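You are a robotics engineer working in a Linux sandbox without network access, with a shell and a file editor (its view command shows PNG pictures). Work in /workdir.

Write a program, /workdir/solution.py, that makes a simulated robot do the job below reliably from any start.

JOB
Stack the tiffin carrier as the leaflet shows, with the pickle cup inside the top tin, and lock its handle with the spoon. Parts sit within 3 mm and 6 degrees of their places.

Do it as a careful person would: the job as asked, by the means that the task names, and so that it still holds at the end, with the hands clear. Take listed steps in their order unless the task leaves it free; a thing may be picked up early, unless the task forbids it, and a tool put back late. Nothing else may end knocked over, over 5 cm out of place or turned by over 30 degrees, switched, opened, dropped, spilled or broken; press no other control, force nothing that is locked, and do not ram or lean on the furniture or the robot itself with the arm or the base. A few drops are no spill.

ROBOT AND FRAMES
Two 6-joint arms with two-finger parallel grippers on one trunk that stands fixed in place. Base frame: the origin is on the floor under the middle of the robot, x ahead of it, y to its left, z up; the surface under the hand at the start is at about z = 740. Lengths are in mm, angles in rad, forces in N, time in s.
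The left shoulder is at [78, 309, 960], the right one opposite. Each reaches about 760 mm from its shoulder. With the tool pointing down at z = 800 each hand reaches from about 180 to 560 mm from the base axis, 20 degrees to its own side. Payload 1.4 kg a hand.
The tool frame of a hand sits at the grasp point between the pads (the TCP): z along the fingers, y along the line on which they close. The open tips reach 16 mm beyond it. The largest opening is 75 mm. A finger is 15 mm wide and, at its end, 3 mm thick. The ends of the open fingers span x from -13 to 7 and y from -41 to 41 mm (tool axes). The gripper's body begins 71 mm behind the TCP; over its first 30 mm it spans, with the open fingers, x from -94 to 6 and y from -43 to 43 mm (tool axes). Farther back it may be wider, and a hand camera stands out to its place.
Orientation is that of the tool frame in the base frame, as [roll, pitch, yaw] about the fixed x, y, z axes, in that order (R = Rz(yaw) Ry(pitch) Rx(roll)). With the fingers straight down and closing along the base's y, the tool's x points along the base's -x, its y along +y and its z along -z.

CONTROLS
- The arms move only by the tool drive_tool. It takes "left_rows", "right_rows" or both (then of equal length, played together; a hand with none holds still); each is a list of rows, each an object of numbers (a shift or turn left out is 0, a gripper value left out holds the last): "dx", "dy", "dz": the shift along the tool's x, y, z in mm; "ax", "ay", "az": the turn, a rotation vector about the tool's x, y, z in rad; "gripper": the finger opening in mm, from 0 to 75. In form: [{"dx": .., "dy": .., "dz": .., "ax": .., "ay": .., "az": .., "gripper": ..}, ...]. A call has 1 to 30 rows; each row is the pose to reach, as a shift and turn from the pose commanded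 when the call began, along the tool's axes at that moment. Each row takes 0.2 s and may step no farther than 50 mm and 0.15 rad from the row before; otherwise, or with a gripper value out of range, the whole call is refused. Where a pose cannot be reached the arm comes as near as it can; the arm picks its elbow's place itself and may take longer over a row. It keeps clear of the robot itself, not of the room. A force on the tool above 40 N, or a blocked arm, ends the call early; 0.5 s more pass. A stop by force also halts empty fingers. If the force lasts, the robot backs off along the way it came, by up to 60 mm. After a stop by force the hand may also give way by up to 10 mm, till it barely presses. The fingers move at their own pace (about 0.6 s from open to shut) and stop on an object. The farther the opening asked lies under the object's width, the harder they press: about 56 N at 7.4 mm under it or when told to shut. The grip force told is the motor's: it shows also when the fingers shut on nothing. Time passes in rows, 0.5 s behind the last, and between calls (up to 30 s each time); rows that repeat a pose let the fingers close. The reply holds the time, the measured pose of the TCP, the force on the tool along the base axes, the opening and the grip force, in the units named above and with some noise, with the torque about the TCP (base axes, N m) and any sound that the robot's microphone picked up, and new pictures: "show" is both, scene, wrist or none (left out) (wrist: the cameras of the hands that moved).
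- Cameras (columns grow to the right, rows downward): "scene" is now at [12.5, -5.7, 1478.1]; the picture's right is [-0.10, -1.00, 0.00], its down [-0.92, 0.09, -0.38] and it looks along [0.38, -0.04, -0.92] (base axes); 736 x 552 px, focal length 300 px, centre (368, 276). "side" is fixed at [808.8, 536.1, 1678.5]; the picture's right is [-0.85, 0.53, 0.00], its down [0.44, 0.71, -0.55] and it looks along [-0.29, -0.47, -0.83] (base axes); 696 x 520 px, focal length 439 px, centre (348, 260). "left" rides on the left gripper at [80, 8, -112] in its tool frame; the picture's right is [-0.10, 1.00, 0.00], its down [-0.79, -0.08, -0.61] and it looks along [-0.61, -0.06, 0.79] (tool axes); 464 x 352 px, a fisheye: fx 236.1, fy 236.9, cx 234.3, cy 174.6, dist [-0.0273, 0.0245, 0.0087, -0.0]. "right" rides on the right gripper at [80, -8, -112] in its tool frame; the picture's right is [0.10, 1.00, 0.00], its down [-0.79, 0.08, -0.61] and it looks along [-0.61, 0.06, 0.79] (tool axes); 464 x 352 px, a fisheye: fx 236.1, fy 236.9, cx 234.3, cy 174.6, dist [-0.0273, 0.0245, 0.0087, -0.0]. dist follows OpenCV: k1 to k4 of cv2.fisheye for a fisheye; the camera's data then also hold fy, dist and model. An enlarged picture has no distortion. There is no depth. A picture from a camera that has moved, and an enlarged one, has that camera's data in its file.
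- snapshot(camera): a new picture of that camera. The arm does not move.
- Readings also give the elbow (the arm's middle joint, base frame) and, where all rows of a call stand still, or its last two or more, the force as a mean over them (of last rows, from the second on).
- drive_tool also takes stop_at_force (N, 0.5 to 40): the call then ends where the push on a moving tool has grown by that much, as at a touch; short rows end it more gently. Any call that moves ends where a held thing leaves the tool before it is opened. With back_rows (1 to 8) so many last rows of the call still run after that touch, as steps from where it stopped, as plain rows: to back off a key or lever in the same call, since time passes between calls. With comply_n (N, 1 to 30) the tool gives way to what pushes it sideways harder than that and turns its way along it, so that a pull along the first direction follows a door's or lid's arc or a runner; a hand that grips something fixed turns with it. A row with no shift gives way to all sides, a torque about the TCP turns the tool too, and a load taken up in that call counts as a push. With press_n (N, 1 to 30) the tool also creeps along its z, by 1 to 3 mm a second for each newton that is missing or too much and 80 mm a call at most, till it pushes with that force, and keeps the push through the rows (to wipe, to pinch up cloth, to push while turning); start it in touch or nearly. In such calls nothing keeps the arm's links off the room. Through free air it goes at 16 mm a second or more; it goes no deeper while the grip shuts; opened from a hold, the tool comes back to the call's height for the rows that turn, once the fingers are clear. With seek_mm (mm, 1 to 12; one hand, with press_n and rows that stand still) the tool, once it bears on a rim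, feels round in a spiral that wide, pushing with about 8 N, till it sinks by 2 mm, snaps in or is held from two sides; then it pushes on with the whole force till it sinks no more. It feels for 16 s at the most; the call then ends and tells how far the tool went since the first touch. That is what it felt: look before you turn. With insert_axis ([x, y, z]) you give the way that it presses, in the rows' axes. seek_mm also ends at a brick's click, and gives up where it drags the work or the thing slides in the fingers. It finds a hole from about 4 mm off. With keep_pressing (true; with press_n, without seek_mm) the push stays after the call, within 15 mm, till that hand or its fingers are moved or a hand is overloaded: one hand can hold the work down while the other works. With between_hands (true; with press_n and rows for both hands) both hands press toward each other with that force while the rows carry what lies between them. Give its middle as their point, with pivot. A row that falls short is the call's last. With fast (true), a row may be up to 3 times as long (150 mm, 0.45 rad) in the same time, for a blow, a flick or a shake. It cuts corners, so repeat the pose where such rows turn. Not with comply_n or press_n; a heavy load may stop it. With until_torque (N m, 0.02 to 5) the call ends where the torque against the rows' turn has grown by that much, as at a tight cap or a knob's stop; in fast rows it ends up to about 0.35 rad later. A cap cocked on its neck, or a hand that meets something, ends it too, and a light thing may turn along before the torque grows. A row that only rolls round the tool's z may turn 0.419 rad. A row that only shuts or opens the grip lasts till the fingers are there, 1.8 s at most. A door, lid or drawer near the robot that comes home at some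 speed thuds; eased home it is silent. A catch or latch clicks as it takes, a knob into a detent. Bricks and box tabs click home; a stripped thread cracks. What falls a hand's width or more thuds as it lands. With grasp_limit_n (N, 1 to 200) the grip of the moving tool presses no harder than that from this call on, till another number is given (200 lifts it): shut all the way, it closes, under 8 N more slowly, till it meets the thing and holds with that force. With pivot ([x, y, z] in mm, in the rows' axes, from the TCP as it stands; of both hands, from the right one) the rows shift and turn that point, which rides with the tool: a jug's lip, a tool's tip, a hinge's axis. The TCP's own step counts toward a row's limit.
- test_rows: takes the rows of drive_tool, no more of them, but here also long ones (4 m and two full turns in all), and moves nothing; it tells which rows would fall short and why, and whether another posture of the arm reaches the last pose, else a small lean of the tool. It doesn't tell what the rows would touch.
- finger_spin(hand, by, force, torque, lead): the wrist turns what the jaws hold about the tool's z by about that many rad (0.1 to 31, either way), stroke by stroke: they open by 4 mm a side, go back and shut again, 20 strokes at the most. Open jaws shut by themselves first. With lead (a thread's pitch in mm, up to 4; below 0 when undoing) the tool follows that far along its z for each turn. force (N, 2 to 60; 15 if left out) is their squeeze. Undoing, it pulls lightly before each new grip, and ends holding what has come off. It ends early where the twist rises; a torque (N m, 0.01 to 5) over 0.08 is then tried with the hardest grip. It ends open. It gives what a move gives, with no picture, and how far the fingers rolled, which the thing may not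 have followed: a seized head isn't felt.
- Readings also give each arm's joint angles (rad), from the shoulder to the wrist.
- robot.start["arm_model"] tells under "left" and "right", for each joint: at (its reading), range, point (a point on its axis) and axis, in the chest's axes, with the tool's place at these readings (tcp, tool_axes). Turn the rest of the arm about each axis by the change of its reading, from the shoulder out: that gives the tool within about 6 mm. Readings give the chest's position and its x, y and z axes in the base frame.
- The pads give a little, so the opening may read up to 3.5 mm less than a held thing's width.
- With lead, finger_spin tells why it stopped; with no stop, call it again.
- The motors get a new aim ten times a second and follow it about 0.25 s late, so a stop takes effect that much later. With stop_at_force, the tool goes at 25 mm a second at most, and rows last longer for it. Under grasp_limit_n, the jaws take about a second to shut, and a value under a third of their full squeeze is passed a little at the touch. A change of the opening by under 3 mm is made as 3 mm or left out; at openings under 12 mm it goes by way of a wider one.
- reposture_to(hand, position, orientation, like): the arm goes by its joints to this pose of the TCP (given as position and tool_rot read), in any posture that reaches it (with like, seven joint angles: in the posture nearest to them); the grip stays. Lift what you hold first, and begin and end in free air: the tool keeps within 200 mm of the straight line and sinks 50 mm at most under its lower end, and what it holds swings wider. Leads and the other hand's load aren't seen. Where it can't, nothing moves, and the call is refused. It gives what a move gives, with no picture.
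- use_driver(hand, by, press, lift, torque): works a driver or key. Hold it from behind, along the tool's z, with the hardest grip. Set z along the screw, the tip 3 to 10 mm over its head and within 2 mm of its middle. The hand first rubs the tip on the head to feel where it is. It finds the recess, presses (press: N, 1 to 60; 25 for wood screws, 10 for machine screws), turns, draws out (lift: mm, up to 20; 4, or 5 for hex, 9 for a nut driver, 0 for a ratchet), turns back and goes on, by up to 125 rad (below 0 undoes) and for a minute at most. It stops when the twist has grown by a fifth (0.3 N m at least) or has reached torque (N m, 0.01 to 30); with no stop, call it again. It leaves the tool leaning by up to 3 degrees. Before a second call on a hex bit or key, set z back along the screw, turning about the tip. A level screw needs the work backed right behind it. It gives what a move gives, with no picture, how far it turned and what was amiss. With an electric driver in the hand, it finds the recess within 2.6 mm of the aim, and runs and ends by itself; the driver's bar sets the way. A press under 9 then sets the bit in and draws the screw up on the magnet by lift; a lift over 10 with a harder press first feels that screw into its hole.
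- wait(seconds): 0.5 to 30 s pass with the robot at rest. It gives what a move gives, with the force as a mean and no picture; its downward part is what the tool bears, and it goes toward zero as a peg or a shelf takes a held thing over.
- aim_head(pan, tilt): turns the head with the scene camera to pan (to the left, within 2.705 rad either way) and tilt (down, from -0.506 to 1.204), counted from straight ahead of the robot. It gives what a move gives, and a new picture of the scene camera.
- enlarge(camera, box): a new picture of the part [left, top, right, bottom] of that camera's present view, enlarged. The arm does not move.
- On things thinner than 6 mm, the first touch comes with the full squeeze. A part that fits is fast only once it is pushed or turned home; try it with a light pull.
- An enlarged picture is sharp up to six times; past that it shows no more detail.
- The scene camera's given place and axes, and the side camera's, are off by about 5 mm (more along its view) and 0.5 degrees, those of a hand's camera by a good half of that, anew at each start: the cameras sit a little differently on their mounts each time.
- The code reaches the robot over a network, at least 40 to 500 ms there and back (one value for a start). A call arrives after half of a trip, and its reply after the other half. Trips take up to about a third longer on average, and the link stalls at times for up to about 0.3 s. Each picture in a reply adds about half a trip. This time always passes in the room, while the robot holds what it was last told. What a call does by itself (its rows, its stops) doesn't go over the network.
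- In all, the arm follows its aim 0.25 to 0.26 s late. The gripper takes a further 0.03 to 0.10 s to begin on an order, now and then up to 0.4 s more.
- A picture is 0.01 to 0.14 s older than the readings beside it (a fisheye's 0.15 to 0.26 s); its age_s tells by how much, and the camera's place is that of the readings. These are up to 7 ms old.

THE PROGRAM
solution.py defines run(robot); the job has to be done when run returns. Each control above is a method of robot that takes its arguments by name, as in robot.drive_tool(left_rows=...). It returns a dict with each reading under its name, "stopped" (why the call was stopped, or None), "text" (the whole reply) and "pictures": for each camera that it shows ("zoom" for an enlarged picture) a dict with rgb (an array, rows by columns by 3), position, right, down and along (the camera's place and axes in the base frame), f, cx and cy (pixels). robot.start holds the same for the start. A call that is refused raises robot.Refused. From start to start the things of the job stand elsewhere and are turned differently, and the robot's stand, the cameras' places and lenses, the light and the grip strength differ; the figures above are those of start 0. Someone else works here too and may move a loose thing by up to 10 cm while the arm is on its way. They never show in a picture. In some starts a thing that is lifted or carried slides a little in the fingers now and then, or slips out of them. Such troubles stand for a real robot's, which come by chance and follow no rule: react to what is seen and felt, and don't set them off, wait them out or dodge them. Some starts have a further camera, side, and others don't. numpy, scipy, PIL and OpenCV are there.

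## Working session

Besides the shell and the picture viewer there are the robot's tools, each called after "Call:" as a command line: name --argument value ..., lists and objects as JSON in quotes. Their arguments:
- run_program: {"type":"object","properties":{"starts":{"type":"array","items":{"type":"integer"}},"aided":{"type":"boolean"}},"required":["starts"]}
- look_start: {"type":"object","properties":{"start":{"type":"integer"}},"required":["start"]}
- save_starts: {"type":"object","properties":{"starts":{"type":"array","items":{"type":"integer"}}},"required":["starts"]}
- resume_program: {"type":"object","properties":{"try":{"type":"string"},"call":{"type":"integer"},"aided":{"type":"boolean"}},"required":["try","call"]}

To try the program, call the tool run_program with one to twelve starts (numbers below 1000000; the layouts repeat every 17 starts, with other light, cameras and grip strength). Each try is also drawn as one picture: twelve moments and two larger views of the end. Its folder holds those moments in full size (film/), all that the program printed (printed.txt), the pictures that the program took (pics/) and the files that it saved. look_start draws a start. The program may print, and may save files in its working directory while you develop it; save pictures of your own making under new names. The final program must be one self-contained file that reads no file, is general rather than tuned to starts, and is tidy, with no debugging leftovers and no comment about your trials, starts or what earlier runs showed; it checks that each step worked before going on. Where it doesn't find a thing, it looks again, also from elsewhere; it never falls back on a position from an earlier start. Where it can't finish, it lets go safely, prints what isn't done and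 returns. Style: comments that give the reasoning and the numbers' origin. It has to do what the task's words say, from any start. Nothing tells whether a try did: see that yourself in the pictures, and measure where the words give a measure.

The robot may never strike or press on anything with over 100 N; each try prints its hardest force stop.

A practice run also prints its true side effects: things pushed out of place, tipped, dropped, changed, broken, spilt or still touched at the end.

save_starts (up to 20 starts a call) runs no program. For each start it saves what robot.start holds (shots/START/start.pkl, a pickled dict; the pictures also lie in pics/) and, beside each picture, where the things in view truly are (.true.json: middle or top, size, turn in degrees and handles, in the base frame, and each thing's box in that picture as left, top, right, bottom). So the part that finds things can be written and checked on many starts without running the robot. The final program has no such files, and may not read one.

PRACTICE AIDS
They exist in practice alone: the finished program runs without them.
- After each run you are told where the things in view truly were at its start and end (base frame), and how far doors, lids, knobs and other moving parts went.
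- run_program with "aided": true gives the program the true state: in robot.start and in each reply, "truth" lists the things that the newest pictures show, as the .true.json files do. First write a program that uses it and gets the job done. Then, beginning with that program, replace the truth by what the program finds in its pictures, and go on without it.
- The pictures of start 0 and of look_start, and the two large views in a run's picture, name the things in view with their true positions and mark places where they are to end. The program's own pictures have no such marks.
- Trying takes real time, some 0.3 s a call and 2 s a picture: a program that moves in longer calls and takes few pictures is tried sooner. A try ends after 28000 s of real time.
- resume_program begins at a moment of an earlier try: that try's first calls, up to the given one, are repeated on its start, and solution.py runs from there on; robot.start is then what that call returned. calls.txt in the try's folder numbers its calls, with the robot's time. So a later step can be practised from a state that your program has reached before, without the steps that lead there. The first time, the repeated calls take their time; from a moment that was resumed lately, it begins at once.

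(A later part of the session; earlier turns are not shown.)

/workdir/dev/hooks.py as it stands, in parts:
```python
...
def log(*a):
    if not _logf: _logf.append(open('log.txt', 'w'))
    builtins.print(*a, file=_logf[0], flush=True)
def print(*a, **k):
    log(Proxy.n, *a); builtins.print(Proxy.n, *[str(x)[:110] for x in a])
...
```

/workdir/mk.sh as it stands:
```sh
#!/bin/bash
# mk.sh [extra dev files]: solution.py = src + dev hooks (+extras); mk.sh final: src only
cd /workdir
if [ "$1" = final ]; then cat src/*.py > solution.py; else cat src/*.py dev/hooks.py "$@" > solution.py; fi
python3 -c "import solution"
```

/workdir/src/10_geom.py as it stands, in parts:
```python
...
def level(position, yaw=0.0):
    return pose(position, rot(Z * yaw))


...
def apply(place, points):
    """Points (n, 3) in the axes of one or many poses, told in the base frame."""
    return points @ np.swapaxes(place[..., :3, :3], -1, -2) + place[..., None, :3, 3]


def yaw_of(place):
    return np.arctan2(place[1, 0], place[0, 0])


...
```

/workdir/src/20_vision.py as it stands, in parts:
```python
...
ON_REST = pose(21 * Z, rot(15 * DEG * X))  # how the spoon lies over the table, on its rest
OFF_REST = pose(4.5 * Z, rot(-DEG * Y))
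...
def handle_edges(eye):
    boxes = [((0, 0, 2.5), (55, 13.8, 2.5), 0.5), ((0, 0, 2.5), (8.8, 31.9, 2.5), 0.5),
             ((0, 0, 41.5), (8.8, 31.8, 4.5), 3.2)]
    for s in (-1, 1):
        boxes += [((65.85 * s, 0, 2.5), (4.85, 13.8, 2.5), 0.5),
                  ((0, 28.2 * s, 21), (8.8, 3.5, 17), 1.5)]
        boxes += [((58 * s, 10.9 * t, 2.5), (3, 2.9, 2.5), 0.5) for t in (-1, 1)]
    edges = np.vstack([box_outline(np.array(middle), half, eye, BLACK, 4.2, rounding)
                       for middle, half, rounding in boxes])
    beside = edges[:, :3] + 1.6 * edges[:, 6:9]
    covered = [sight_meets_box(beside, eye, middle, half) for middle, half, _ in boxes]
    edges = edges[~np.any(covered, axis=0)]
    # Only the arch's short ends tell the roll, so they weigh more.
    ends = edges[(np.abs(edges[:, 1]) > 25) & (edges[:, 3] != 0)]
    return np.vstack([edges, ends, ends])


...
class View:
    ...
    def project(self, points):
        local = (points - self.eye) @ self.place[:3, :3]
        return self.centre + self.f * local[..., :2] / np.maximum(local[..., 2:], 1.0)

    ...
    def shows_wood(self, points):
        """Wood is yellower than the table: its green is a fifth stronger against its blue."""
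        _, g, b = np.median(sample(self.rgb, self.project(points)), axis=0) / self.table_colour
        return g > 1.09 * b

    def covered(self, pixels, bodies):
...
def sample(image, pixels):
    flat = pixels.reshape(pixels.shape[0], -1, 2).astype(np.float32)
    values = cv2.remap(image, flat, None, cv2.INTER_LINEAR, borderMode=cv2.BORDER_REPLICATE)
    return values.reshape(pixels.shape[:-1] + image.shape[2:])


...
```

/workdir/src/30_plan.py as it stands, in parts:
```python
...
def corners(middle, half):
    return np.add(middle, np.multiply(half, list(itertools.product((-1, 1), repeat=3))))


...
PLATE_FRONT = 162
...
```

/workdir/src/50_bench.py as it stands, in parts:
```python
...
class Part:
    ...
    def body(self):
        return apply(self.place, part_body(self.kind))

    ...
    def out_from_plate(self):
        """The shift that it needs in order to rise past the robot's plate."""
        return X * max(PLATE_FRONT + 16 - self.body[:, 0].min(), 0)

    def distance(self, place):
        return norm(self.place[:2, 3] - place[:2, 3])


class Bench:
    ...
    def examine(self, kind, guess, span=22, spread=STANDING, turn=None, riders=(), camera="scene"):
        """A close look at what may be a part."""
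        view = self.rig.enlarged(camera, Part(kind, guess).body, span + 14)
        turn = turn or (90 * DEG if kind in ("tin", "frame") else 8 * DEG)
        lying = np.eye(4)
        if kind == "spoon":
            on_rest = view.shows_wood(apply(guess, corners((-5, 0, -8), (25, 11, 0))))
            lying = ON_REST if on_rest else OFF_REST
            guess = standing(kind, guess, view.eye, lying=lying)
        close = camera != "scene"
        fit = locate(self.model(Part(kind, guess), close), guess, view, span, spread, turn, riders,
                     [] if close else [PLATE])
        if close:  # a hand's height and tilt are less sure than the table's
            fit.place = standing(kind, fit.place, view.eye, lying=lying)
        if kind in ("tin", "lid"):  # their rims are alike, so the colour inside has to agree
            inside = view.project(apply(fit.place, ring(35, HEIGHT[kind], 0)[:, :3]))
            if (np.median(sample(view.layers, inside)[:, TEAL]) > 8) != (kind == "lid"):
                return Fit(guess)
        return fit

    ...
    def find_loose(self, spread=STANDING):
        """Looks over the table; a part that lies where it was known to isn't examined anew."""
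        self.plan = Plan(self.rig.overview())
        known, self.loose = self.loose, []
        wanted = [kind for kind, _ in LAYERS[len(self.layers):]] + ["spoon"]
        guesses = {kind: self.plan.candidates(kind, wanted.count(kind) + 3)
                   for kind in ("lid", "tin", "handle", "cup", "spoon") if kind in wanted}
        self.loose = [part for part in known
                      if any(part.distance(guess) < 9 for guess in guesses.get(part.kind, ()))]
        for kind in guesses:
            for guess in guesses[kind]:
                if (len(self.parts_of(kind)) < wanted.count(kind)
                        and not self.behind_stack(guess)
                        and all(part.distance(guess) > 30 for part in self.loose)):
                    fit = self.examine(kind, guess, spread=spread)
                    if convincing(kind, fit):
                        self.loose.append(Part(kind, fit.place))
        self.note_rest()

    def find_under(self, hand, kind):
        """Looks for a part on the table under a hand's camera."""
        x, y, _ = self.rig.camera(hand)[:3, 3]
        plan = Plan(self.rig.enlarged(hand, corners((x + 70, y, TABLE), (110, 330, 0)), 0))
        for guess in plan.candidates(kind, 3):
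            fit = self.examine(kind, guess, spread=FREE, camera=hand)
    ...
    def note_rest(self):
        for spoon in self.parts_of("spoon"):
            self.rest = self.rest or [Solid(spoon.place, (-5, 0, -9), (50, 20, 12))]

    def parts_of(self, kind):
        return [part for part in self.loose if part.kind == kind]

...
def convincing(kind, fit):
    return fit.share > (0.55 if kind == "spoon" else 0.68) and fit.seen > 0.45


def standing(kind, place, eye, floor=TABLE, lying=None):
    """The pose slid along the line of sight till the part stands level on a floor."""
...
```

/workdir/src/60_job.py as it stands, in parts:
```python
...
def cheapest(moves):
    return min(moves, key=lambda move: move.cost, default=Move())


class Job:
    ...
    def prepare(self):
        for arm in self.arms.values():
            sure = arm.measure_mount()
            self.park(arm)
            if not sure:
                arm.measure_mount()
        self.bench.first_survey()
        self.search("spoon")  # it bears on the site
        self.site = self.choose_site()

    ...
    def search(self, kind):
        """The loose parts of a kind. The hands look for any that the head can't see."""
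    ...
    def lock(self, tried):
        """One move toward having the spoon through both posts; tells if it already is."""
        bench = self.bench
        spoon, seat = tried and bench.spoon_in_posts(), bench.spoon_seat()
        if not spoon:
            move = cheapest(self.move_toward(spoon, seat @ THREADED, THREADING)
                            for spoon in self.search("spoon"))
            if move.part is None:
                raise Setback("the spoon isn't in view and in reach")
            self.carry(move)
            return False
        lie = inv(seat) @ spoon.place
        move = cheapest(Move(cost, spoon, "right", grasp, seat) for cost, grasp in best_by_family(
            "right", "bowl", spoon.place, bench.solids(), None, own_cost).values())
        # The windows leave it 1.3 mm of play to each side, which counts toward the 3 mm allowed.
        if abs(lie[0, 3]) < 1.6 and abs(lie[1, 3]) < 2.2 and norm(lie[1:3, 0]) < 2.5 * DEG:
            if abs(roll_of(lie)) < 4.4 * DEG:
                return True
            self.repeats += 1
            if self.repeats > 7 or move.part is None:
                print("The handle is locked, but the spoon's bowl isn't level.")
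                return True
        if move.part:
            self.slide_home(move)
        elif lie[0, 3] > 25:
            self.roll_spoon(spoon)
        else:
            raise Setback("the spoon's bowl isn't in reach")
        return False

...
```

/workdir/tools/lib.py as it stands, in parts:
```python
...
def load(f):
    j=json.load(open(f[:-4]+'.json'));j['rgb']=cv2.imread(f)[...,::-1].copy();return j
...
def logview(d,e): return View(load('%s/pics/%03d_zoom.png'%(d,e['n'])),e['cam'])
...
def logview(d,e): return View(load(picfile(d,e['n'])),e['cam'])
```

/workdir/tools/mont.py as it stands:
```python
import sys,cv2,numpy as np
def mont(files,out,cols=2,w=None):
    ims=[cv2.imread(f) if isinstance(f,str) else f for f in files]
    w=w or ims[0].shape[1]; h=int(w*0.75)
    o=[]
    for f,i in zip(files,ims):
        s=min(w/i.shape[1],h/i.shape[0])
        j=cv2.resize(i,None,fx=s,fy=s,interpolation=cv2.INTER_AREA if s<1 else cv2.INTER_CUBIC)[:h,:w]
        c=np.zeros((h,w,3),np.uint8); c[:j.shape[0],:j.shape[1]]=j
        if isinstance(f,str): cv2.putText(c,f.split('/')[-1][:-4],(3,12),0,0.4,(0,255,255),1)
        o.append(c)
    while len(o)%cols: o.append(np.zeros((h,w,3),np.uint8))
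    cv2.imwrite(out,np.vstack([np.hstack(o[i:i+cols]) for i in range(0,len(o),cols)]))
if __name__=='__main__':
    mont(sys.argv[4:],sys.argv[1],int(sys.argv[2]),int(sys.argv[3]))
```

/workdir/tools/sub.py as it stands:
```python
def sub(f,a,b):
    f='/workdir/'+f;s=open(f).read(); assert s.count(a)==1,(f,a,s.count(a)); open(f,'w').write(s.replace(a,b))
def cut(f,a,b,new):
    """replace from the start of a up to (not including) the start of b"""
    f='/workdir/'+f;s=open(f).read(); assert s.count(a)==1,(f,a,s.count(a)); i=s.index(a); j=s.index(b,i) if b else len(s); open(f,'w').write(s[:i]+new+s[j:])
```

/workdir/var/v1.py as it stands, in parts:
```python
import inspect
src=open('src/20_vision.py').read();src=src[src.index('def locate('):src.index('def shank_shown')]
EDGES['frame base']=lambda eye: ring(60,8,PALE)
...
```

View /workdir/view/a.png

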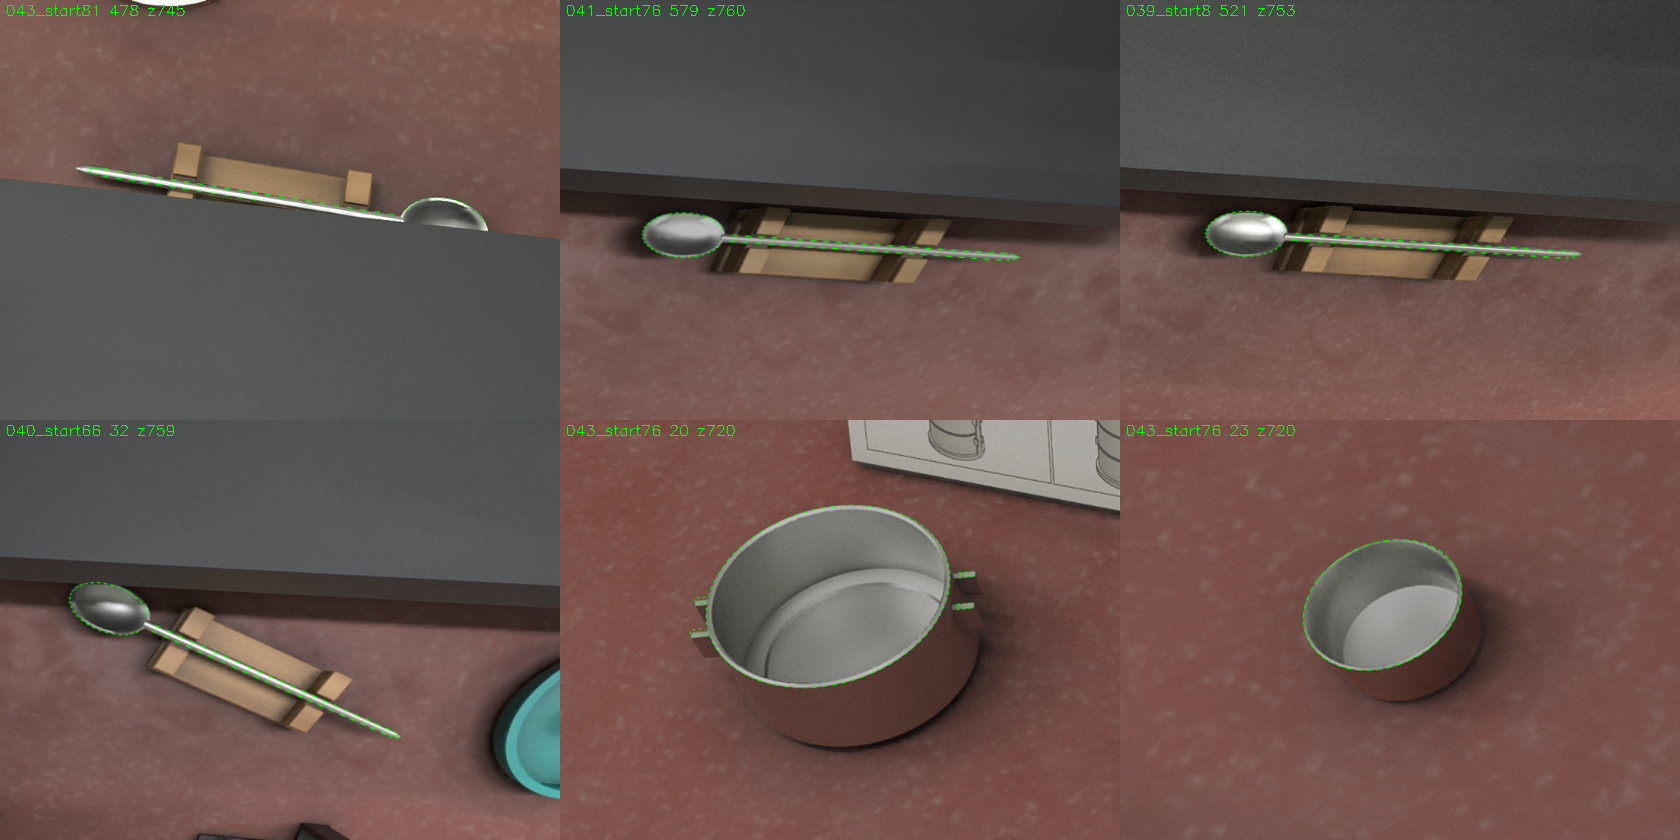

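```bash
cd /workdir; python3 - <<'E'
exec(open('tools/lib.py').read())
for f in sorted(glob.glob('src/[45]*.py')): exec(compile(open(f).read(),f,'exec'))
for d in sorted(glob.glob('runs/039*')+glob.glob('runs/04[013]*')):
    L=[e for e in pickle.load(open(d+'/log.pkl','rb')) if e['who']!='seen'];last=None
    for e in L:
        if e['who']=='sight_part': last=e
        if e['who']=='examine' and e['kind'].startswith('spoon') and e['cam'][2,3]<1300 and e['share']>.55:
            t=[t for t in e['truth'] if t['name']=='locking spoon'][0]
            if t['tilt']==15 and t['centre'][2]==761:
                P=standing('spoon',e['fit'],e['cam'][:3,3],lying=ON_REST)
                fr=[x for x in L if x['kind']=='frame' and x['who']=='examine' and x['n']>40][0];ft=[t for t in fr['truth'] if t['name']=='tiffin frame'][0]
                print(d[5:],e['n'],last['kind'],'%.2f'%last['share'],last['guess'][:2,3].round(),'cam',e['cam'][:2,3].round(),'err',P[:2,3]-t['centre'][:2],'fit z %.0f'%e['fit'][2,3],'head err',fr['fit'][:2,3]-ft['centre'][:2])
E
```

```text
039_start40 33 handle 0.84 [296. -46.] cam [176. -41.] err [-1.2 -1.9] fit z 757 head err [1.4 1.5]
039_start40 523 handle 0.86 [383.  -2.] cam [184. -39.] err [ 6.5 -1.7] fit z 753 head err [1.4 1.5]
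039_start47 36 handle 0.79 [312. -94.] cam [189. -50.] err [-0.2 -3.7] fit z 763 head err [ 1.  -5.6]
039_start47 496 handle 0.92 [371.  -1.] cam [185. -49.] err [ 7.5 -5.3] fit z 753 head err [ 1.  -5.6]
039_start8 36 lid 1.00 [304.   7.] cam [205. -53.] err [-6.5 -1.5] fit z 762 head err [-1.7  4.4]
039_start8 521 handle 0.88 [354.  -4.] cam [194. -47.] err [ 7.5 -5.8] fit z 753 head err [-1.7  4.4]
040_start57 32 handle 0.79 [294. -47.] cam [168. -46.] err [-2.7 -1.3] fit z 758 head err [-0.4 -0.3]
040_start57 668 handle 0.81 [361. -41.] cam [179. -45.] err [ 1.9 -1.1] fit z 760 head err [-0.4 -0.3]
040_start64 32 handle 0.75 [314. -86.] cam [186. -44.] err [1.4 4.1] fit z 765 head err [2.7 3.7]
040_start64 522 handle 0.91 [373. -10.] cam [184. -43.] err [7.7 2.7] fit z 758 head err [2.7 3.7]
040_start66 32 lid 1.00 [ 315. -164.] cam [200. -57.] err [-6.6 -6.5] fit z 759 head err [ 3.1 -1.4]
040_start66 487 handle 0.82 [390. -20.] cam [200. -52.] err [ 5.7 -4.2] fit z 745 head err [ 3.1 -1.4]
040_start66 505 handle 0.81 [390. -20.] cam [199. -48.] err [ 8.  -3.2] fit z 753 head err [ 3.1 -1.4]
041_start74 32 handle 0.79 [297. -47.] cam [165. -43.] err [-0.4 -2.4] fit z 749 head err [2.7 0. ]
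041_start76 36 lid 0.99 [314.   5.] cam [215. -52.] err [ 3.3 -0.7] fit z 765 head err [9.7 1.2]
041_start76 579 handle 0.88 [353.   0.] cam [204. -48.] err [17.2 -0.4] fit z 760 head err [9.7 1.2]
043_start76 36 lid 1.00 [314.   5.] cam [216. -50.] err [ 3.1 -1.1] fit z 769 head err [9.7 1.2]
043_start76 484 handle 0.92 [355.  -1.] cam [210. -49.] err [11.9  3.4] fit z 768 head err [9.7 1.2]
043_start81 35 handle 0.77 [308. -95.] cam [189. -56.] err [-3.6 -5.3] fit z 764 head err [-3.9 -4.6]
043_start81 497 handle 0.84 [343.  71.] cam [187. -57.] err [-0.1 -4.8] fit z 760 head err [-3.9 -4.6]
043_start83 32 lid 1.00 [ 313. -169.] cam [194. -60.] err [ -7.7 -10.2] fit z 764 head err [ 1.7 -6.7]
043_start83 485 handle 0.92 [383. -31.] cam [199. -52.] err [ 4.2 -7. ] fit z 759 head err [ 1.7 -6.7]
043_start91 33 handle 0.81 [295. -46.] cam [193. -44.] err [0.4 2.1] fit z 765 head err [0.9 1.4]
043_start91 572 handle 0.79 [371. -29.] cam [190. -45.] err [1.9 1.5] fit z 762 head err [0.9 1.4]
043_start93 37 lid 1.00 [305.   5.] cam [202. -53.] err [-5.1 -1.3] fit z 765 head err [1.7 1. ]
043_start93 469 handle 0.92 [352.  -2.] cam [199. -54.] err [1.9 4.2] fit z 769 head err [1.7 1. ]
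```

```bash
cd /workdir; python3 - <<'E'
exec(open('tools/sub.py').read())
sub('src/20_vision.py','''        _, g, b = np.median(sample(self.rgb, self.project(points)), axis=0) / self.table_colour
        return g > 1.09 * b
''','''        _, g, b = (sample(cv2.blur(self.rgb, (5, 5)), self.project(points)) / self.table_colour).T
        return g > 1.09 * b
''')
sub('src/50_bench.py','''            on_rest = view.shows_wood(apply(guess, corners((-5, 0, -8), (25, 11, 0))))
            lying = ON_REST if on_rest else OFF_REST
''','''            beside = np.array(list(itertools.product(range(-35, 26, 12), (-11, 11), [-8])))
            on_rest = view.shows_wood(apply(guess, beside)).mean() > 0.2  # one side may be hidden
            lying = ON_REST if on_rest else OFF_REST
''')
sub('src/50_bench.py','''        return X * max(PLATE_FRONT + 16 - self.body[:, 0].min(), 0)
''','''        return X * max(PLATE_FRONT + 37 - self.body[:, 0].min(), 0) / 2
''')
sub('src/50_bench.py','''    return fit.share > (0.55 if kind == "spoon" else 0.68) and fit.seen > 0.45
''','''    """Other things pass for a rim far more easily than for the handle or the spoon."""
    return fit.share > {"handle": 0.48, "spoon": 0.55}.get(kind, 0.68) and fit.seen > 0.45
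''')
sub('src/50_bench.py','''                        self.loose.append(Part(kind, fit.place))
        self.note_rest()

    def find_under''','''                        self.loose.append(Part(kind, fit.place))
        for part in known:  # one that shows nowhere else may just be hidden
            if (len(self.parts_of(part.kind)) < wanted.count(part.kind)
                    and all(other.distance(part.place) > 30 for other in self.loose)):
                self.loose.append(part)
        self.note_rest()

    def find_under''')
sub('src/60_job.py','''        self.search("spoon")  # it bears on the site
''','''        for kind in ("spoon", "handle", "cup"):  # they bear on the site
            self.search(kind)
''')
sub('src/60_job.py','''        if not spoon:
            move = cheapest(''','''        if not spoon:
            bench.loose = []  # its place is taken anew, against the stack that now stands by it
            move = cheapest(''')
sub('src/20_vision.py','((0, 28.2 * s, 21), (8.8, 3.5, 17), 1.5)','((0, 28.2 * s, 19), (8.8, 3.5, 19), 1.5)')
E
cat tools/regress.py | head -30; cat > tools/t_wood.py <<'E'
exec(open('/workdir/tools/lib.py').read())
R={True:[],False:[]}
for d in sorted(glob.glob('runs/039*')+glob.glob('runs/04[013]*')):
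    for e in pickle.load(open(d+'/log.pkl','rb')):
        if e['who']=='examine' and e['kind'].startswith('spoon') and e['share']>.55:
            t=[t for t in e['truth'] if t['name']=='locking spoon'][0];v=logview(d,e)
            p=e['guess'][:3,3];p=p+(p-v.eye)*(761-p[2])/(p-v.eye)[2];g=level((*p[:2],740),yaw_of(e['guess']))@ON_REST
            R[t['centre'][2]>750].append((round(float(v.shows_wood(apply(g,np.array(list(itertools.product(range(-35, 26, 12), (-11, 11), [-8]))))).mean()),2),d[5:],e['n']))
print(sorted(R[True])[:8]);print(sorted(R[False])[-4:])
E
python3 tools/t_wood.py
```

```text
# regress.py RUNGLOB kinds(comma) [who,..] : re-runs logged locate calls with the present code
import os;os.environ['OMP_NUM_THREADS']=os.environ['OPENBLAS_NUM_THREADS']='1'
exec(open('/workdir/tools/lib.py').read())
import multiprocessing,collections
cv2.setNumThreads(0)
kinds=sys.argv[2].split(',');who=sys.argv[3].split(',') if len(sys.argv)>3 else ['sight_part','sight_load','watch','examine']
J=[(d,e) for d in sorted(glob.glob('runs/'+sys.argv[1])) for e in pickle.load(open(d+'/log.pkl','rb')) if e['who'] in who and e['kind'] in kinds and (e['who']!='examine' or e['share']>.45)]
def one(i):
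    d,e=J[i];f=locate(e['kind'],e['guess'],logview(d,e),*e['a'],**e['k']);return f.share,f.place
R=multiprocessing.Pool().map(one,range(len(J)));S=collections.defaultdict(list);out=[]
for (d,e),(s,p) in zip(J,R):
    S[e['who'],e['kind']].append((e['share'],s));a,b=offset(e['fit'],p)
    if abs(s-e['share'])>.08 or norm(a)>2.5 or norm(b)>2.5*DEG: out.append((s-e['share'],'%s %d %s %s %.2f->%.2f d%s r%s'%(d[5:],e['n'],e['who'],e['kind'],e['share'],s,a,b/DEG)))
out.sort();print(len(out),'differ');[print(o) for _,o in (out if len(out)<22 else out[:12]+out[-8:])]
for k,v in S.items(): v=np.array(v);print(k,len(v),'mean %.3f %.3f'%tuple(v.mean(0)),'min %.2f %.2f'%tuple(v.min(0)))
[(0.0, '041_start79', 556), (0.17, '041_start71', 610), (0.17, '041_start71', 621), (0.17, '041_start71', 629), (0.17, '041_start71', 637), (0.17, '041_start71', 645), (0.17, '041_start71', 659), (0.5, '041_start70', 569)]
[(0.0, '041_start69', 681), (0.0, '041_start69', 725), (0.0, '041_start69', 767), (0.0, '041_start69', 808)]
```

```bash
cd /workdir; time python3 tools/regress.py '043_start8*' handle 2>&1 | cut -c1-160 | tail -22; ./mk.sh; cp -r src bak/src_run044
```

```text
0 differ
('examine', 'handle') 24 mean 0.776 0.765 min 0.62 0.62
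('sight_part', 'handle') 75 mean 0.751 0.753 min 0.00 0.00
('sight_load', 'handle') 40 mean 0.831 0.825 min 0.74 0.74
('watch', 'handle') 35 mean 0.942 0.899 min 0.58 0.61
real	0m52.950s
user	1m38.233s
sys	0m0.588s
```

```bash
cd /workdir; python3 - <<'E'
exec(open('tools/sub.py').read())
sub('src/20_vision.py','((0, 28.2 * s, 19), (8.8, 3.5, 19), 1.5)','((0, 28.2 * s, 21), (8.8, 3.5, 17), 1.5)')
E
./mk.sh; rm -rf bak/src_run044; cp -r src bak/src_run044; python3 -c "import solution"
```

```text
(no output)
```

Call:
run_program --starts '[97,98,100,101,102,103,104,106,107,108,109,110]' --aided true

```text
start 97: the program ran to its end; ended at 942 s after 561 calls; force stops 0; side effects: none; picture: runs/044_start97/film.png
truly, at the start (base frame, mm): tiffin frame middle [429.0, 139.0, 829.0], turned -138.0 degrees; tiffin tin middle [440.0, 395.0, 764.0], turned -100.0 degrees; tin lid middle [276.0, 513.0, 750.0], turned -131.0 degrees; tiffin tin middle [621.0, 35.0, 764.0], turned -163.0 degrees; tin lid middle [283.0, -151.0, 750.0], turned -150.0 degrees; tiffin tin middle [457.0, 602.0, 764.0], turned -140.0 degrees; tin lid middle [529.0, -197.0, 750.0], turned -171.0 degrees; pickle cup middle [263.0, 370.0, 752.0], turned -13.0 degrees; carrying handle middle [281.0, 167.0, 763.0], turned -87.0 degrees; locking spoon middle [202.0, 190.0, 761.0], turned -98.0 degrees; spoon rest middle [203.0, 195.0, 752.0], turned -98.0 degrees; leaflet middle [706.0, 419.0, 873.0], turned -81.0 degrees
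truly, at the end (base frame, mm): tiffin frame middle [351.0, 1.0, 829.0], turned -94.0 degrees; tiffin tin middle [352.0, 0.0, 769.0], turned 86.0 degrees; tin lid middle [353.0, 0.0, 785.0], turned 115.0 degrees; tiffin tin middle [352.0, 1.0, 862.0], turned 86.0 degrees; tin lid middle [353.0, 2.0, 878.0], turned 165.0 degrees; tiffin tin middle [352.0, 0.0, 815.0], turned 86.0 degrees; tin lid middle [353.0, 1.0, 832.0], turned -95.0 degrees; pickle cup middle [352.0, 3.0, 854.0], turned -180.0 degrees; carrying handle middle [352.0, 2.0, 911.0], turned -94.0 degrees; locking spoon middle [350.0, -18.0, 896.0], turned -95.0 degrees; spoon rest middle [203.0, 194.0, 752.0], turned -98.0 degrees
fra@35 tin@68 ok lid@112 ok tin@149 ok lid@194 ok tin@237 ok cup@278 ok lid@330 ok han@369 ok spo@410 spo@478 spo@532 cpu 85

start 98: the program ran to its end; ended at 1167 s after 723 calls; force stops 0; side effects: none; picture: runs/044_start98/film.png
truly, at the start (base frame, mm): tiffin frame middle [461.0, 11.0, 829.0], turned -72.0 degrees; tiffin tin middle [453.0, 188.0, 764.0], turned -91.0 degrees; tin lid middle [261.0, 190.0, 750.0], turned -110.0 degrees; tiffin tin middle [451.0, -160.0, 764.0], turned -169.0 degrees; tin lid middle [271.0, -287.0, 750.0], turned -78.0 degrees; tiffin tin middle [281.0, 419.0, 764.0], turned -106.0 degrees; tin lid middle [514.0, -344.0, 750.0], turned -65.0 degrees; pickle cup middle [411.0, 324.0, 752.0], turned -102.0 degrees; carrying handle middle [312.0, -90.0, 763.0], turned 107.0 degrees; locking spoon middle [188.0, 3.0, 761.0], turned -93.0 degrees; spoon rest middle [189.0, 8.0, 752.0], turned -93.0 degrees; leaflet middle [674.0, 296.0, 873.0], turned -97.0 degrees
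truly, at the end (base frame, mm): tiffin frame middle [355.0, 72.0, 829.0], turned -81.0 degrees; tiffin tin middle [356.0, 72.0, 862.0], turned -81.0 degrees; tin lid middle [355.0, 71.0, 785.0], turned -10.0 degrees; tiffin tin middle [356.0, 71.0, 815.0], turned 99.0 degrees; tin lid middle [356.0, 73.0, 878.0], turned 51.0 degrees; tiffin tin middle [355.0, 72.0, 769.0], turned 100.0 degrees; tin lid middle [357.0, 71.0, 832.0], turned -25.0 degrees; pickle cup middle [355.0, 73.0, 854.0], turned 136.0 degrees; carrying handle middle [355.0, 73.0, 911.0], turned 100.0 degrees; locking spoon middle [357.0, 52.0, 896.0], turned -81.0 degrees
208 Trying again: the tin doesn't line up with its place
fra@46 tin@85 ok lid@130 ok tin@171 tin@228 ok lid@277 ok tin@333 ok cup@372 ok lid@415 ok han@463 ok spo@518 spo@601 spo@667 spo@695 cpu 142

start 100: the program ran to its end; ended at 1122 s after 711 calls; force stops 0; side effects: none; picture: runs/044_start100/film.png
truly, at the start (base frame, mm): tiffin frame middle [504.0, 44.0, 829.0], turned 86.0 degrees; tiffin tin middle [472.0, 220.0, 764.0], turned 95.0 degrees; tin lid middle [227.0, 248.0, 750.0], turned -89.0 degrees; tiffin tin middle [561.0, -105.0, 764.0], turned 2.0 degrees; tin lid middle [313.0, -162.0, 750.0], turned 0.0 degrees; tiffin tin middle [420.0, 388.0, 764.0], turned -32.0 degrees; tin lid middle [542.0, -285.0, 750.0], turned 19.0 degrees; pickle cup middle [292.0, 356.0, 752.0], turned -19.0 degrees; carrying handle middle [349.0, 114.0, 763.0], turned -94.0 degrees; locking spoon middle [203.0, 42.0, 761.0], turned -113.0 degrees; spoon rest middle [205.0, 47.0, 752.0], turned -113.0 degrees
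truly, at the end (base frame, mm): tiffin frame middle [383.0, -25.0, 829.0], turned 83.0 degrees; tiffin tin middle [383.0, -24.0, 815.0], turned 83.0 degrees; tin lid middle [383.0, -23.0, 878.0], turned -126.0 degrees; tiffin tin middle [384.0, -24.0, 769.0], turned 84.0 degrees; tin lid middle [384.0, -24.0, 785.0], turned -108.0 degrees; tiffin tin middle [384.0, -24.0, 862.0], turned -96.0 degrees; tin lid middle [383.0, -24.0, 832.0], turned 102.0 degrees; pickle cup middle [384.0, -25.0, 854.0], turned 177.0 degrees; carrying handle middle [384.0, -24.0, 911.0], turned -97.0 degrees; locking spoon middle [380.0, -44.0, 896.0], turned -97.0 degrees
85 Trying again: the frame isn't where it was
han@48 fra@82 fra@96 tin@132 ok lid@181 ok tin@227 tin@261 ok lid@310 ok tin@352 ok cup@393 NO cup@426 ok lid@458 ok han@504 ok spo@555 spo@617 spo@680 cpu 147

start 101: the program ran to its end; ended at 1004 s after 602 calls; force stops 0; side effects: none; picture: runs/044_start101/film.png
truly, at the start (base frame, mm): tiffin frame middle [489.0, -29.0, 829.0], turned 58.0 degrees; tiffin tin middle [486.0, 189.0, 764.0], turned -116.0 degrees; tin lid middle [316.0, 144.0, 750.0], turned -75.0 degrees; tiffin tin middle [618.0, -203.0, 764.0], turned 162.0 degrees; tin lid middle [309.0, -177.0, 750.0], turned -88.0 degrees; tiffin tin middle [496.0, 388.0, 764.0], turned 99.0 degrees; tin lid middle [432.0, -349.0, 750.0], turned -159.0 degrees; pickle cup middle [333.0, 308.0, 752.0], turned 14.0 degrees; carrying handle middle [314.0, -22.0, 763.0], turned -104.0 degrees; locking spoon middle [215.0, -43.0, 761.0], turned -92.0 degrees; spoon rest middle [215.0, -38.0, 752.0], turned -92.0 degrees
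truly, at the end (base frame, mm): tiffin frame middle [369.0, -2.0, 829.0], turned 88.0 degrees; tiffin tin middle [370.0, -2.0, 862.0], turned 88.0 degrees; tin lid middle [370.0, -2.0, 878.0], turned -57.0 degrees; tiffin tin middle [370.0, -1.0, 769.0], turned -92.0 degrees; tin lid middle [371.0, -1.0, 832.0], turned -100.0 degrees; tiffin tin middle [370.0, -1.0, 815.0], turned -92.0 degrees; tin lid middle [370.0, 0.0, 785.0], turned -107.0 degrees; pickle cup middle [371.0, -2.0, 854.0], turned 13.0 degrees; carrying handle middle [369.0, -1.0, 911.0], turned 88.0 degrees; locking spoon middle [368.0, -21.0, 896.0], turned -92.0 degrees
204 Trying again: the left arm was stopped: stopped in row 9 (left hand): the held thing left the tool; the commanded pose is no
han@26 fra@52 tin@92 ok lid@153 ok tin@191 tin@213 ok lid@254 ok tin@288 ok cup@321 ok lid@373 ok han@414 ok spo@455 spo@540 cpu 90

start 102: the program ran to its end; ended at 1423 s after 650 calls; force stops 0; side effects: none; picture: runs/044_start102/film.png
truly, at the start (base frame, mm): tiffin frame middle [605.0, 5.0, 829.0], turned -32.0 degrees; tiffin tin middle [590.0, 187.0, 764.0], turned -99.0 degrees; tin lid middle [439.0, 205.0, 750.0], turned -80.0 degrees; tiffin tin middle [725.0, -180.0, 764.0], turned -38.0 degrees; tin lid middle [436.0, -238.0, 750.0], turned -95.0 degrees; tiffin tin middle [599.0, 427.0, 764.0], turned 172.0 degrees; tin lid middle [520.0, -423.0, 750.0], turned 80.0 degrees; pickle cup middle [429.0, 440.0, 752.0], turned -163.0 degrees; carrying handle middle [434.0, -26.0, 763.0], turned -111.0 degrees; locking spoon middle [313.0, 73.0, 761.0], turned -101.0 degrees; spoon rest middle [315.0, 78.0, 752.0], turned -101.0 degrees
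truly, at the end (base frame, mm): tiffin frame middle [418.0, -2.0, 829.0], turned -92.0 degrees; tiffin tin middle [419.0, -2.0, 815.0], turned -93.0 degrees; tin lid middle [419.0, -3.0, 785.0], turned -102.0 degrees; tiffin tin middle [419.0, -3.0, 769.0], turned 88.0 degrees; tin lid middle [419.0, -2.0, 832.0], turned -128.0 degrees; tiffin tin middle [419.0, -2.0, 862.0], turned 87.0 degrees; tin lid middle [419.0, -2.0, 878.0], turned 137.0 degrees; pickle cup middle [420.0, -2.0, 854.0], turned 123.0 degrees; carrying handle middle [418.0, 0.0, 911.0], turned 88.0 degrees; locking spoon middle [417.0, -22.0, 896.0], turned -93.0 degrees
265 Trying again: the right arm was stopped: stopped in row 7 (right hand): the held thing left the tool; the commanded pose is 
han@29 fra@59 tin@90 ok lid@139 ok tin@175 tin@217 ok lid@253 lid@274 ok tin@310 ok cup@349 NO cup@388 ok lid@417 ok han@456 ok spo@500 spo@556 spo@623 cpu 135

start 103: the program ran to its end; ended at 1088 s after 645 calls; force stops 0; side effects: none; picture: runs/044_start103/film.png
truly, at the start (base frame, mm): tiffin frame middle [471.0, 62.0, 829.0], turned 19.0 degrees; tiffin tin middle [494.0, 285.0, 764.0], turned -44.0 degrees; tin lid middle [318.0, 217.0, 750.0], turned -90.0 degrees; tiffin tin middle [563.0, -114.0, 764.0], turned -89.0 degrees; tin lid middle [279.0, -187.0, 750.0], turned -120.0 degrees; tiffin tin middle [476.0, 460.0, 764.0], turned -176.0 degrees; tin lid middle [561.0, -388.0, 750.0], turned -158.0 degrees; pickle cup middle [251.0, 406.0, 752.0], turned 146.0 degrees; carrying handle middle [336.0, 70.0, 763.0], turned -99.0 degrees; locking spoon middle [207.0, 123.0, 761.0], turned -98.0 degrees; spoon rest middle [208.0, 129.0, 752.0],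 turned -98.0 degrees
truly, at the end (base frame, mm): tiffin frame middle [384.0, 0.0, 829.0], turned 85.0 degrees; tiffin tin middle [385.0, 0.0, 815.0], turned -96.0 degrees; tin lid middle [383.0, 0.0, 785.0], turned -6.0 degrees; tiffin tin middle [386.0, 0.0, 862.0], turned -95.0 degrees; tin lid middle [384.0, 1.0, 832.0], turned -135.0 degrees; tiffin tin middle [384.0, 0.0, 769.0], turned 85.0 degrees; tin lid middle [386.0, 1.0, 878.0], turned -104.0 degrees; pickle cup middle [386.0, 1.0, 854.0], turned -23.0 degrees; carrying handle middle [384.0, 1.0, 911.0], turned -96.0 degrees; locking spoon middle [382.0, -20.0, 896.0], turned -96.0 degrees; spoon rest middle [208.0, 129.0, 752.0], turned -98.0 degrees
477 Trying again: the spoon isn't seen in the hand
han@27 fra@66 tin@94 ok lid@130 ok tin@164 ok lid@200 ok tin@237 ok cup@282 ok lid@322 ok han@364 ok spo@410 spo@494 spo@559 spo@618 cpu 113

start 104: the program ran to its end; ended at 1149 s after 554 calls; force stops 0; side effects: none; picture: runs/044_start104/film.png
truly, at the start (base frame, mm): tiffin frame middle [471.0, 187.0, 829.0], turned 94.0 degrees; tiffin tin middle [488.0, 340.0, 764.0], turned -166.0 degrees; tin lid middle [285.0, 404.0, 750.0], turned -176.0 degrees; tiffin tin middle [490.0, -44.0, 764.0], turned 91.0 degrees; tin lid middle [317.0, -123.0, 750.0], turned 77.0 degrees; tiffin tin middle [351.0, 601.0, 764.0], turned -117.0 degrees; tin lid middle [477.0, -307.0, 750.0], turned -63.0 degrees; pickle cup middle [479.0, 509.0, 752.0], turned -89.0 degrees; carrying handle middle [334.0, 115.0, 763.0], turned -89.0 degrees; locking spoon middle [261.0, 136.0, 761.0], turned -90.0 degrees; spoon rest middle [262.0, 141.0, 752.0], turned -90.0 degrees
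truly, at the end (base frame, mm): tiffin frame middle [375.0, 10.0, 829.0], turned 89.0 degrees; tiffin tin middle [376.0, 10.0, 815.0], turned 89.0 degrees; tin lid middle [377.0, 10.0, 878.0], turned -176.0 degrees; tiffin tin middle [376.0, 10.0, 862.0], turned 89.0 degrees; tin lid middle [377.0, 9.0, 785.0], turned 136.0 degrees; tiffin tin middle [376.0, 10.0, 769.0], turned 89.0 degrees; tin lid middle [377.0, 10.0, 832.0], turned 26.0 degrees; pickle cup middle [376.0, 12.0, 854.0], turned 168.0 degrees; carrying handle middle [376.0, 10.0, 911.0], turned -91.0 degrees; locking spoon middle [374.0, -8.0, 896.0], turned -91.0 degrees; spoon rest middle [262.0, 141.0, 752.0], turned -90.0 degrees
tin@27 han@53 fra@88 tin@117 ok lid@161 ok tin@201 ok lid@236 ok tin@280 ok cup@317 ok lid@366 ok han@402 ok spo@449 spo@510 cpu 92

start 106: the program ran to its end; ended at 1319 s after 676 calls; force stops 0; side effects: none; picture: runs/044_start106/film.png
truly, at the start (base frame, mm): tiffin frame middle [403.0, -30.0, 829.0], turned -91.0 degrees; tiffin tin middle [526.0, 140.0, 764.0], turned -22.0 degrees; tin lid middle [299.0, 211.0, 750.0], turned 63.0 degrees; tiffin tin middle [464.0, -195.0, 764.0], turned 39.0 degrees; tin lid middle [240.0, -286.0, 750.0], turned -7.0 degrees; tiffin tin middle [422.0, 417.0, 764.0], turned -93.0 degrees; tin lid middle [437.0, -481.0, 750.0], turned 137.0 degrees; pickle cup middle [516.0, 279.0, 752.0], turned -77.0 degrees; carrying handle middle [274.0, -59.0, 763.0], turned -86.0 degrees; locking spoon middle [198.0, -99.0, 761.0], turned -88.0 degrees; spoon rest middle [198.0, -94.0, 752.0], turned -88.0 degrees
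truly, at the end (base frame, mm): tiffin frame middle [355.0, -5.0, 829.0], turned -89.0 degrees; tiffin tin middle [354.0, -4.0, 769.0], turned -89.0 degrees; tin lid middle [355.0, -5.0, 832.0], turned 64.0 degrees; tiffin tin middle [356.0, -5.0, 862.0], turned 91.0 degrees; tin lid middle [356.0, -5.0, 878.0], turned 133.0 degrees; tiffin tin middle [355.0, -5.0, 815.0], turned 90.0 degrees; tin lid middle [355.0, -4.0, 785.0], turned 168.0 degrees; pickle cup middle [356.0, -6.0, 854.0], turned -178.0 degrees; carrying handle middle [356.0, -4.0, 911.0], turned -89.0 degrees; locking spoon middle [355.0, -24.0, 896.0], turned -90.0 degrees
273 Trying again: the tin isn't where it was
377 Trying again: the cup doesn't line up with its place
han@27 fra@61 tin@91 ok lid@146 ok tin@185 ok lid@235 ok tin@270 tin@281 ok cup@324 cup@392 ok lid@431 ok han@467 ok spo@515 spo@592 spo@649 cpu 103

start 107: the program ran to its end; ended at 937 s after 412 calls; force stops 0; side effects: none; picture: runs/044_start107/film.png
truly, at the start (base frame, mm): tiffin frame middle [522.0, 108.0, 829.0], turned -101.0 degrees; tiffin tin middle [587.0, 333.0, 764.0], turned 153.0 degrees; tin lid middle [420.0, 285.0, 750.0], turned -90.0 degrees; tiffin tin middle [684.0, -93.0, 764.0], turned 90.0 degrees; tin lid middle [485.0, -57.0, 750.0], turned -151.0 degrees; tiffin tin middle [566.0, 505.0, 764.0], turned -86.0 degrees; tin lid middle [401.0, -255.0, 750.0], turned 44.0 degrees; pickle cup middle [317.0, 375.0, 752.0], turned 167.0 degrees; carrying handle middle [392.0, 121.0, 763.0], turned 81.0 degrees; locking spoon middle [292.0, 59.0, 761.0], turned -93.0 degrees; spoon rest middle [293.0, 64.0, 752.0], turned -93.0 degrees
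truly, at the end (base frame, mm): tiffin frame middle [412.0, 0.0, 829.0], turned -93.0 degrees; tiffin tin middle [536.0, 177.0, 764.0], turned -150.0 degrees; tin lid middle [420.0, 285.0, 750.0], turned -90.0 degrees; tiffin tin middle [684.0, -93.0, 764.0], turned 90.0 degrees; tin lid middle [519.0, -165.0, 750.0], turned 120.0 degrees; tiffin tin middle [412.0, -1.0, 769.0], turned 87.0 degrees; tin lid middle [401.0, -255.0, 750.0], turned 44.0 degrees; pickle cup middle [317.0, 375.0, 752.0], turned 167.0 degrees; carrying handle middle [378.0, -419.0, 763.0], turned 120.0 degrees; locking spoon middle [292.0, 59.0, 761.0], turned -93.0 degrees
30 Trying again: the lid isn't where it was
214 Trying again: the tin doesn't line up with its place
266 Trying again: the tin doesn't line up with its place
332 Trying again: the right arm was stopped: stopped in row 9 (right hand): the arm was blocked (hand on something outside); the
362 Trying again: the right arm was stopped: stopped in row 9 (right hand): the arm was blocked (hand on something outside); the
382 Trying again: the right arm was stopped: stopped in row 7 (right hand): the arm was blocked (hand on something outside); the
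412 Not done, as the right arm was stopped: stopped in row 9 (right hand): the arm was blocked (hand on something 
lid@27 lid@37 han@70 fra@100 tin@138 tin@176 tin@233 tin@285 tin@322 tin@344 tin@374 tin@394 cpu 159

start 108: the program ran to its end; ended at 1143 s after 691 calls; force stops 0; side effects: none; picture: runs/044_start108/film.png
truly, at the start (base frame, mm): tiffin frame middle [423.0, -32.0, 829.0], turned 78.0 degrees; tiffin tin middle [474.0, 192.0, 764.0], turned -100.0 degrees; tin lid middle [333.0, 181.0, 750.0], turned -94.0 degrees; tiffin tin middle [544.0, -266.0, 764.0], turned 83.0 degrees; tin lid middle [401.0, -226.0, 750.0], turned -80.0 degrees; tiffin tin middle [432.0, 379.0, 764.0], turned -48.0 degrees; tin lid middle [348.0, -405.0, 750.0], turned -61.0 degrees; pickle cup middle [570.0, -124.0, 752.0], turned 121.0 degrees; carrying handle middle [295.0, -47.0, 763.0], turned -98.0 degrees; locking spoon middle [196.0, 1.0, 761.0], turned -105.0 degrees; spoon rest middle [198.0, 6.0, 752.0], turned -105.0 degrees
truly, at the end (base frame, mm): tiffin frame middle [397.0, -53.0, 829.0], turned 83.0 degrees; tiffin tin middle [398.0, -53.0, 815.0], turned -97.0 degrees; tin lid middle [399.0, -52.0, 878.0], turned -111.0 degrees; tiffin tin middle [398.0, -53.0, 769.0], turned -97.0 degrees; tin lid middle [398.0, -52.0, 785.0], turned -108.0 degrees; tiffin tin middle [398.0, -53.0, 862.0], turned -97.0 degrees; tin lid middle [398.0, -53.0, 832.0], turned 112.0 degrees; pickle cup middle [399.0, -54.0, 854.0], turned 155.0 degrees; carrying handle middle [398.0, -52.0, 911.0], turned -97.0 degrees; locking spoon middle [395.0, -71.0, 896.0], turned -97.0 degrees
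230 Trying again: the fingers don't get round the tin
680 Trying again: the right arm was stopped: out of reach
682 Trying again: the right arm was stopped: out of reach
683 Trying again: the right arm was stopped: out of reach
684 Trying again: the right arm was stopped: out of reach
685 Trying again: the right arm was stopped: out of reach
686 Trying again: the right arm was stopped: out of reach
691 Not done, as the right arm was stopped: out of reach. Still to go on: spoon.
han@49 fra@80 tin@120 ok lid@165 ok tin@207 tin@242 tin@286 ok lid@329 ok tin@369 ok cup@415 ok lid@458 ok han@505 ok spo@556 spo@633 cpu 169

start 109: the program ran to its end; ended at 896 s after 510 calls; force stops 0; side effects: none; picture: runs/044_start109/film.png
truly, at the start (base frame, mm): tiffin frame middle [567.0, 101.0, 829.0], turned -84.0 degrees; tiffin tin middle [529.0, 279.0, 764.0], turned -52.0 degrees; tin lid middle [334.0, 223.0, 750.0], turned -98.0 degrees; tiffin tin middle [556.0, -68.0, 764.0], turned 23.0 degrees; tin lid middle [313.0, -231.0, 750.0], turned -114.0 degrees; tiffin tin middle [514.0, 496.0, 764.0], turned 77.0 degrees; tin lid middle [554.0, -297.0, 750.0], turned 24.0 degrees; pickle cup middle [311.0, 400.0, 752.0], turned 30.0 degrees; carrying handle middle [413.0, 97.0, 763.0], turned -178.0 degrees; locking spoon middle [293.0, 0.0, 761.0], turned -80.0 degrees; spoon rest middle [293.0, 5.0, 752.0], turned -80.0 degrees
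truly, at the end (base frame, mm): tiffin frame middle [413.0, 6.0, 829.0], turned -91.0 degrees; tiffin tin middle [414.0, 6.0, 862.0], turned -91.0 degrees; tin lid middle [414.0, 5.0, 832.0], turned -159.0 degrees; tiffin tin middle [414.0, 6.0, 769.0], turned 89.0 degrees; tin lid middle [415.0, 7.0, 785.0], turned 165.0 degrees; tiffin tin middle [414.0, 6.0, 815.0], turned -91.0 degrees; tin lid middle [413.0, 6.0, 878.0], turned 73.0 degrees; pickle cup middle [413.0, 7.0, 854.0], turned 11.0 degrees; carrying handle middle [414.0, 7.0, 911.0], turned 89.0 degrees; locking spoon middle [412.0, -13.0, 896.0], turned -91.0 degrees
han@24 fra@53 tin@91 ok lid@132 ok tin@169 ok lid@209 ok tin@244 ok cup@292 ok lid@330 ok han@368 ok spo@406 spo@463 cpu 87

start 110: the program ran to its end; ended at 1114 s after 647 calls; force stops 0; side effects: none; picture: runs/044_start110/film.png
truly, at the start (base frame, mm): tiffin frame middle [434.0, 162.0, 829.0], turned 177.0 degrees; tiffin tin middle [532.0, 370.0, 764.0], turned -74.0 degrees; tin lid middle [354.0, 348.0, 750.0], turned 49.0 degrees; tiffin tin middle [540.0, -25.0, 764.0], turned 90.0 degrees; tin lid middle [305.0, 3.0, 750.0], turned -83.0 degrees; tiffin tin middle [513.0, 593.0, 764.0], turned 115.0 degrees; tin lid middle [466.0, -208.0, 750.0], turned 125.0 degrees; pickle cup middle [342.0, 533.0, 752.0], turned -148.0 degrees; carrying handle middle [285.0, 165.0, 763.0], turned -116.0 degrees; locking spoon middle [181.0, 210.0, 761.0], turned -90.0 degrees; spoon rest middle [181.0, 215.0, 752.0], turned -90.0 degrees
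truly, at the end (base frame, mm): tiffin frame middle [354.0, 3.0, 829.0], turned -94.0 degrees; tiffin tin middle [355.0, 2.0, 815.0], turned 86.0 degrees; tin lid middle [354.0, 1.0, 832.0], turned 16.0 degrees; tiffin tin middle [355.0, 2.0, 862.0], turned 86.0 degrees; tin lid middle [355.0, 2.0, 878.0], turned 15.0 degrees; tiffin tin middle [354.0, 2.0, 769.0], turned -93.0 degrees; tin lid middle [353.0, 3.0, 785.0], turned 122.0 degrees; pickle cup middle [355.0, 3.0, 854.0], turned 50.0 degrees; carrying handle middle [354.0, 4.0, 911.0], turned -94.0 degrees; locking spoon middle [178.0, 204.0, 764.0], turned -88.0 degrees; spoon rest middle [181.0, 210.0, 752.0], turned -93.0 degrees
250 Trying again: the lid isn't where it was
510 Trying again: the spoon doesn't line up with its place
524 Trying again: the right arm was stopped: out of reach
555 Trying again: the right arm was stopped: out of reach
586 Trying again: the right arm was stopped: out of reach
606 Trying again: the spoon isn't where it was
624 Trying again: the spoon isn't where it was
647 Not done, as the spoon isn't where it was. Still to go on: spoon.
lid@51 fra@80 tin@112 ok lid@157 ok tin@201 ok lid@248 lid@261 ok tin@299 ok cup@337 ok lid@381 ok han@420 ok spo@470 spo@540 spo@572 spo@603 spo@621 spo@639 cpu 210
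```

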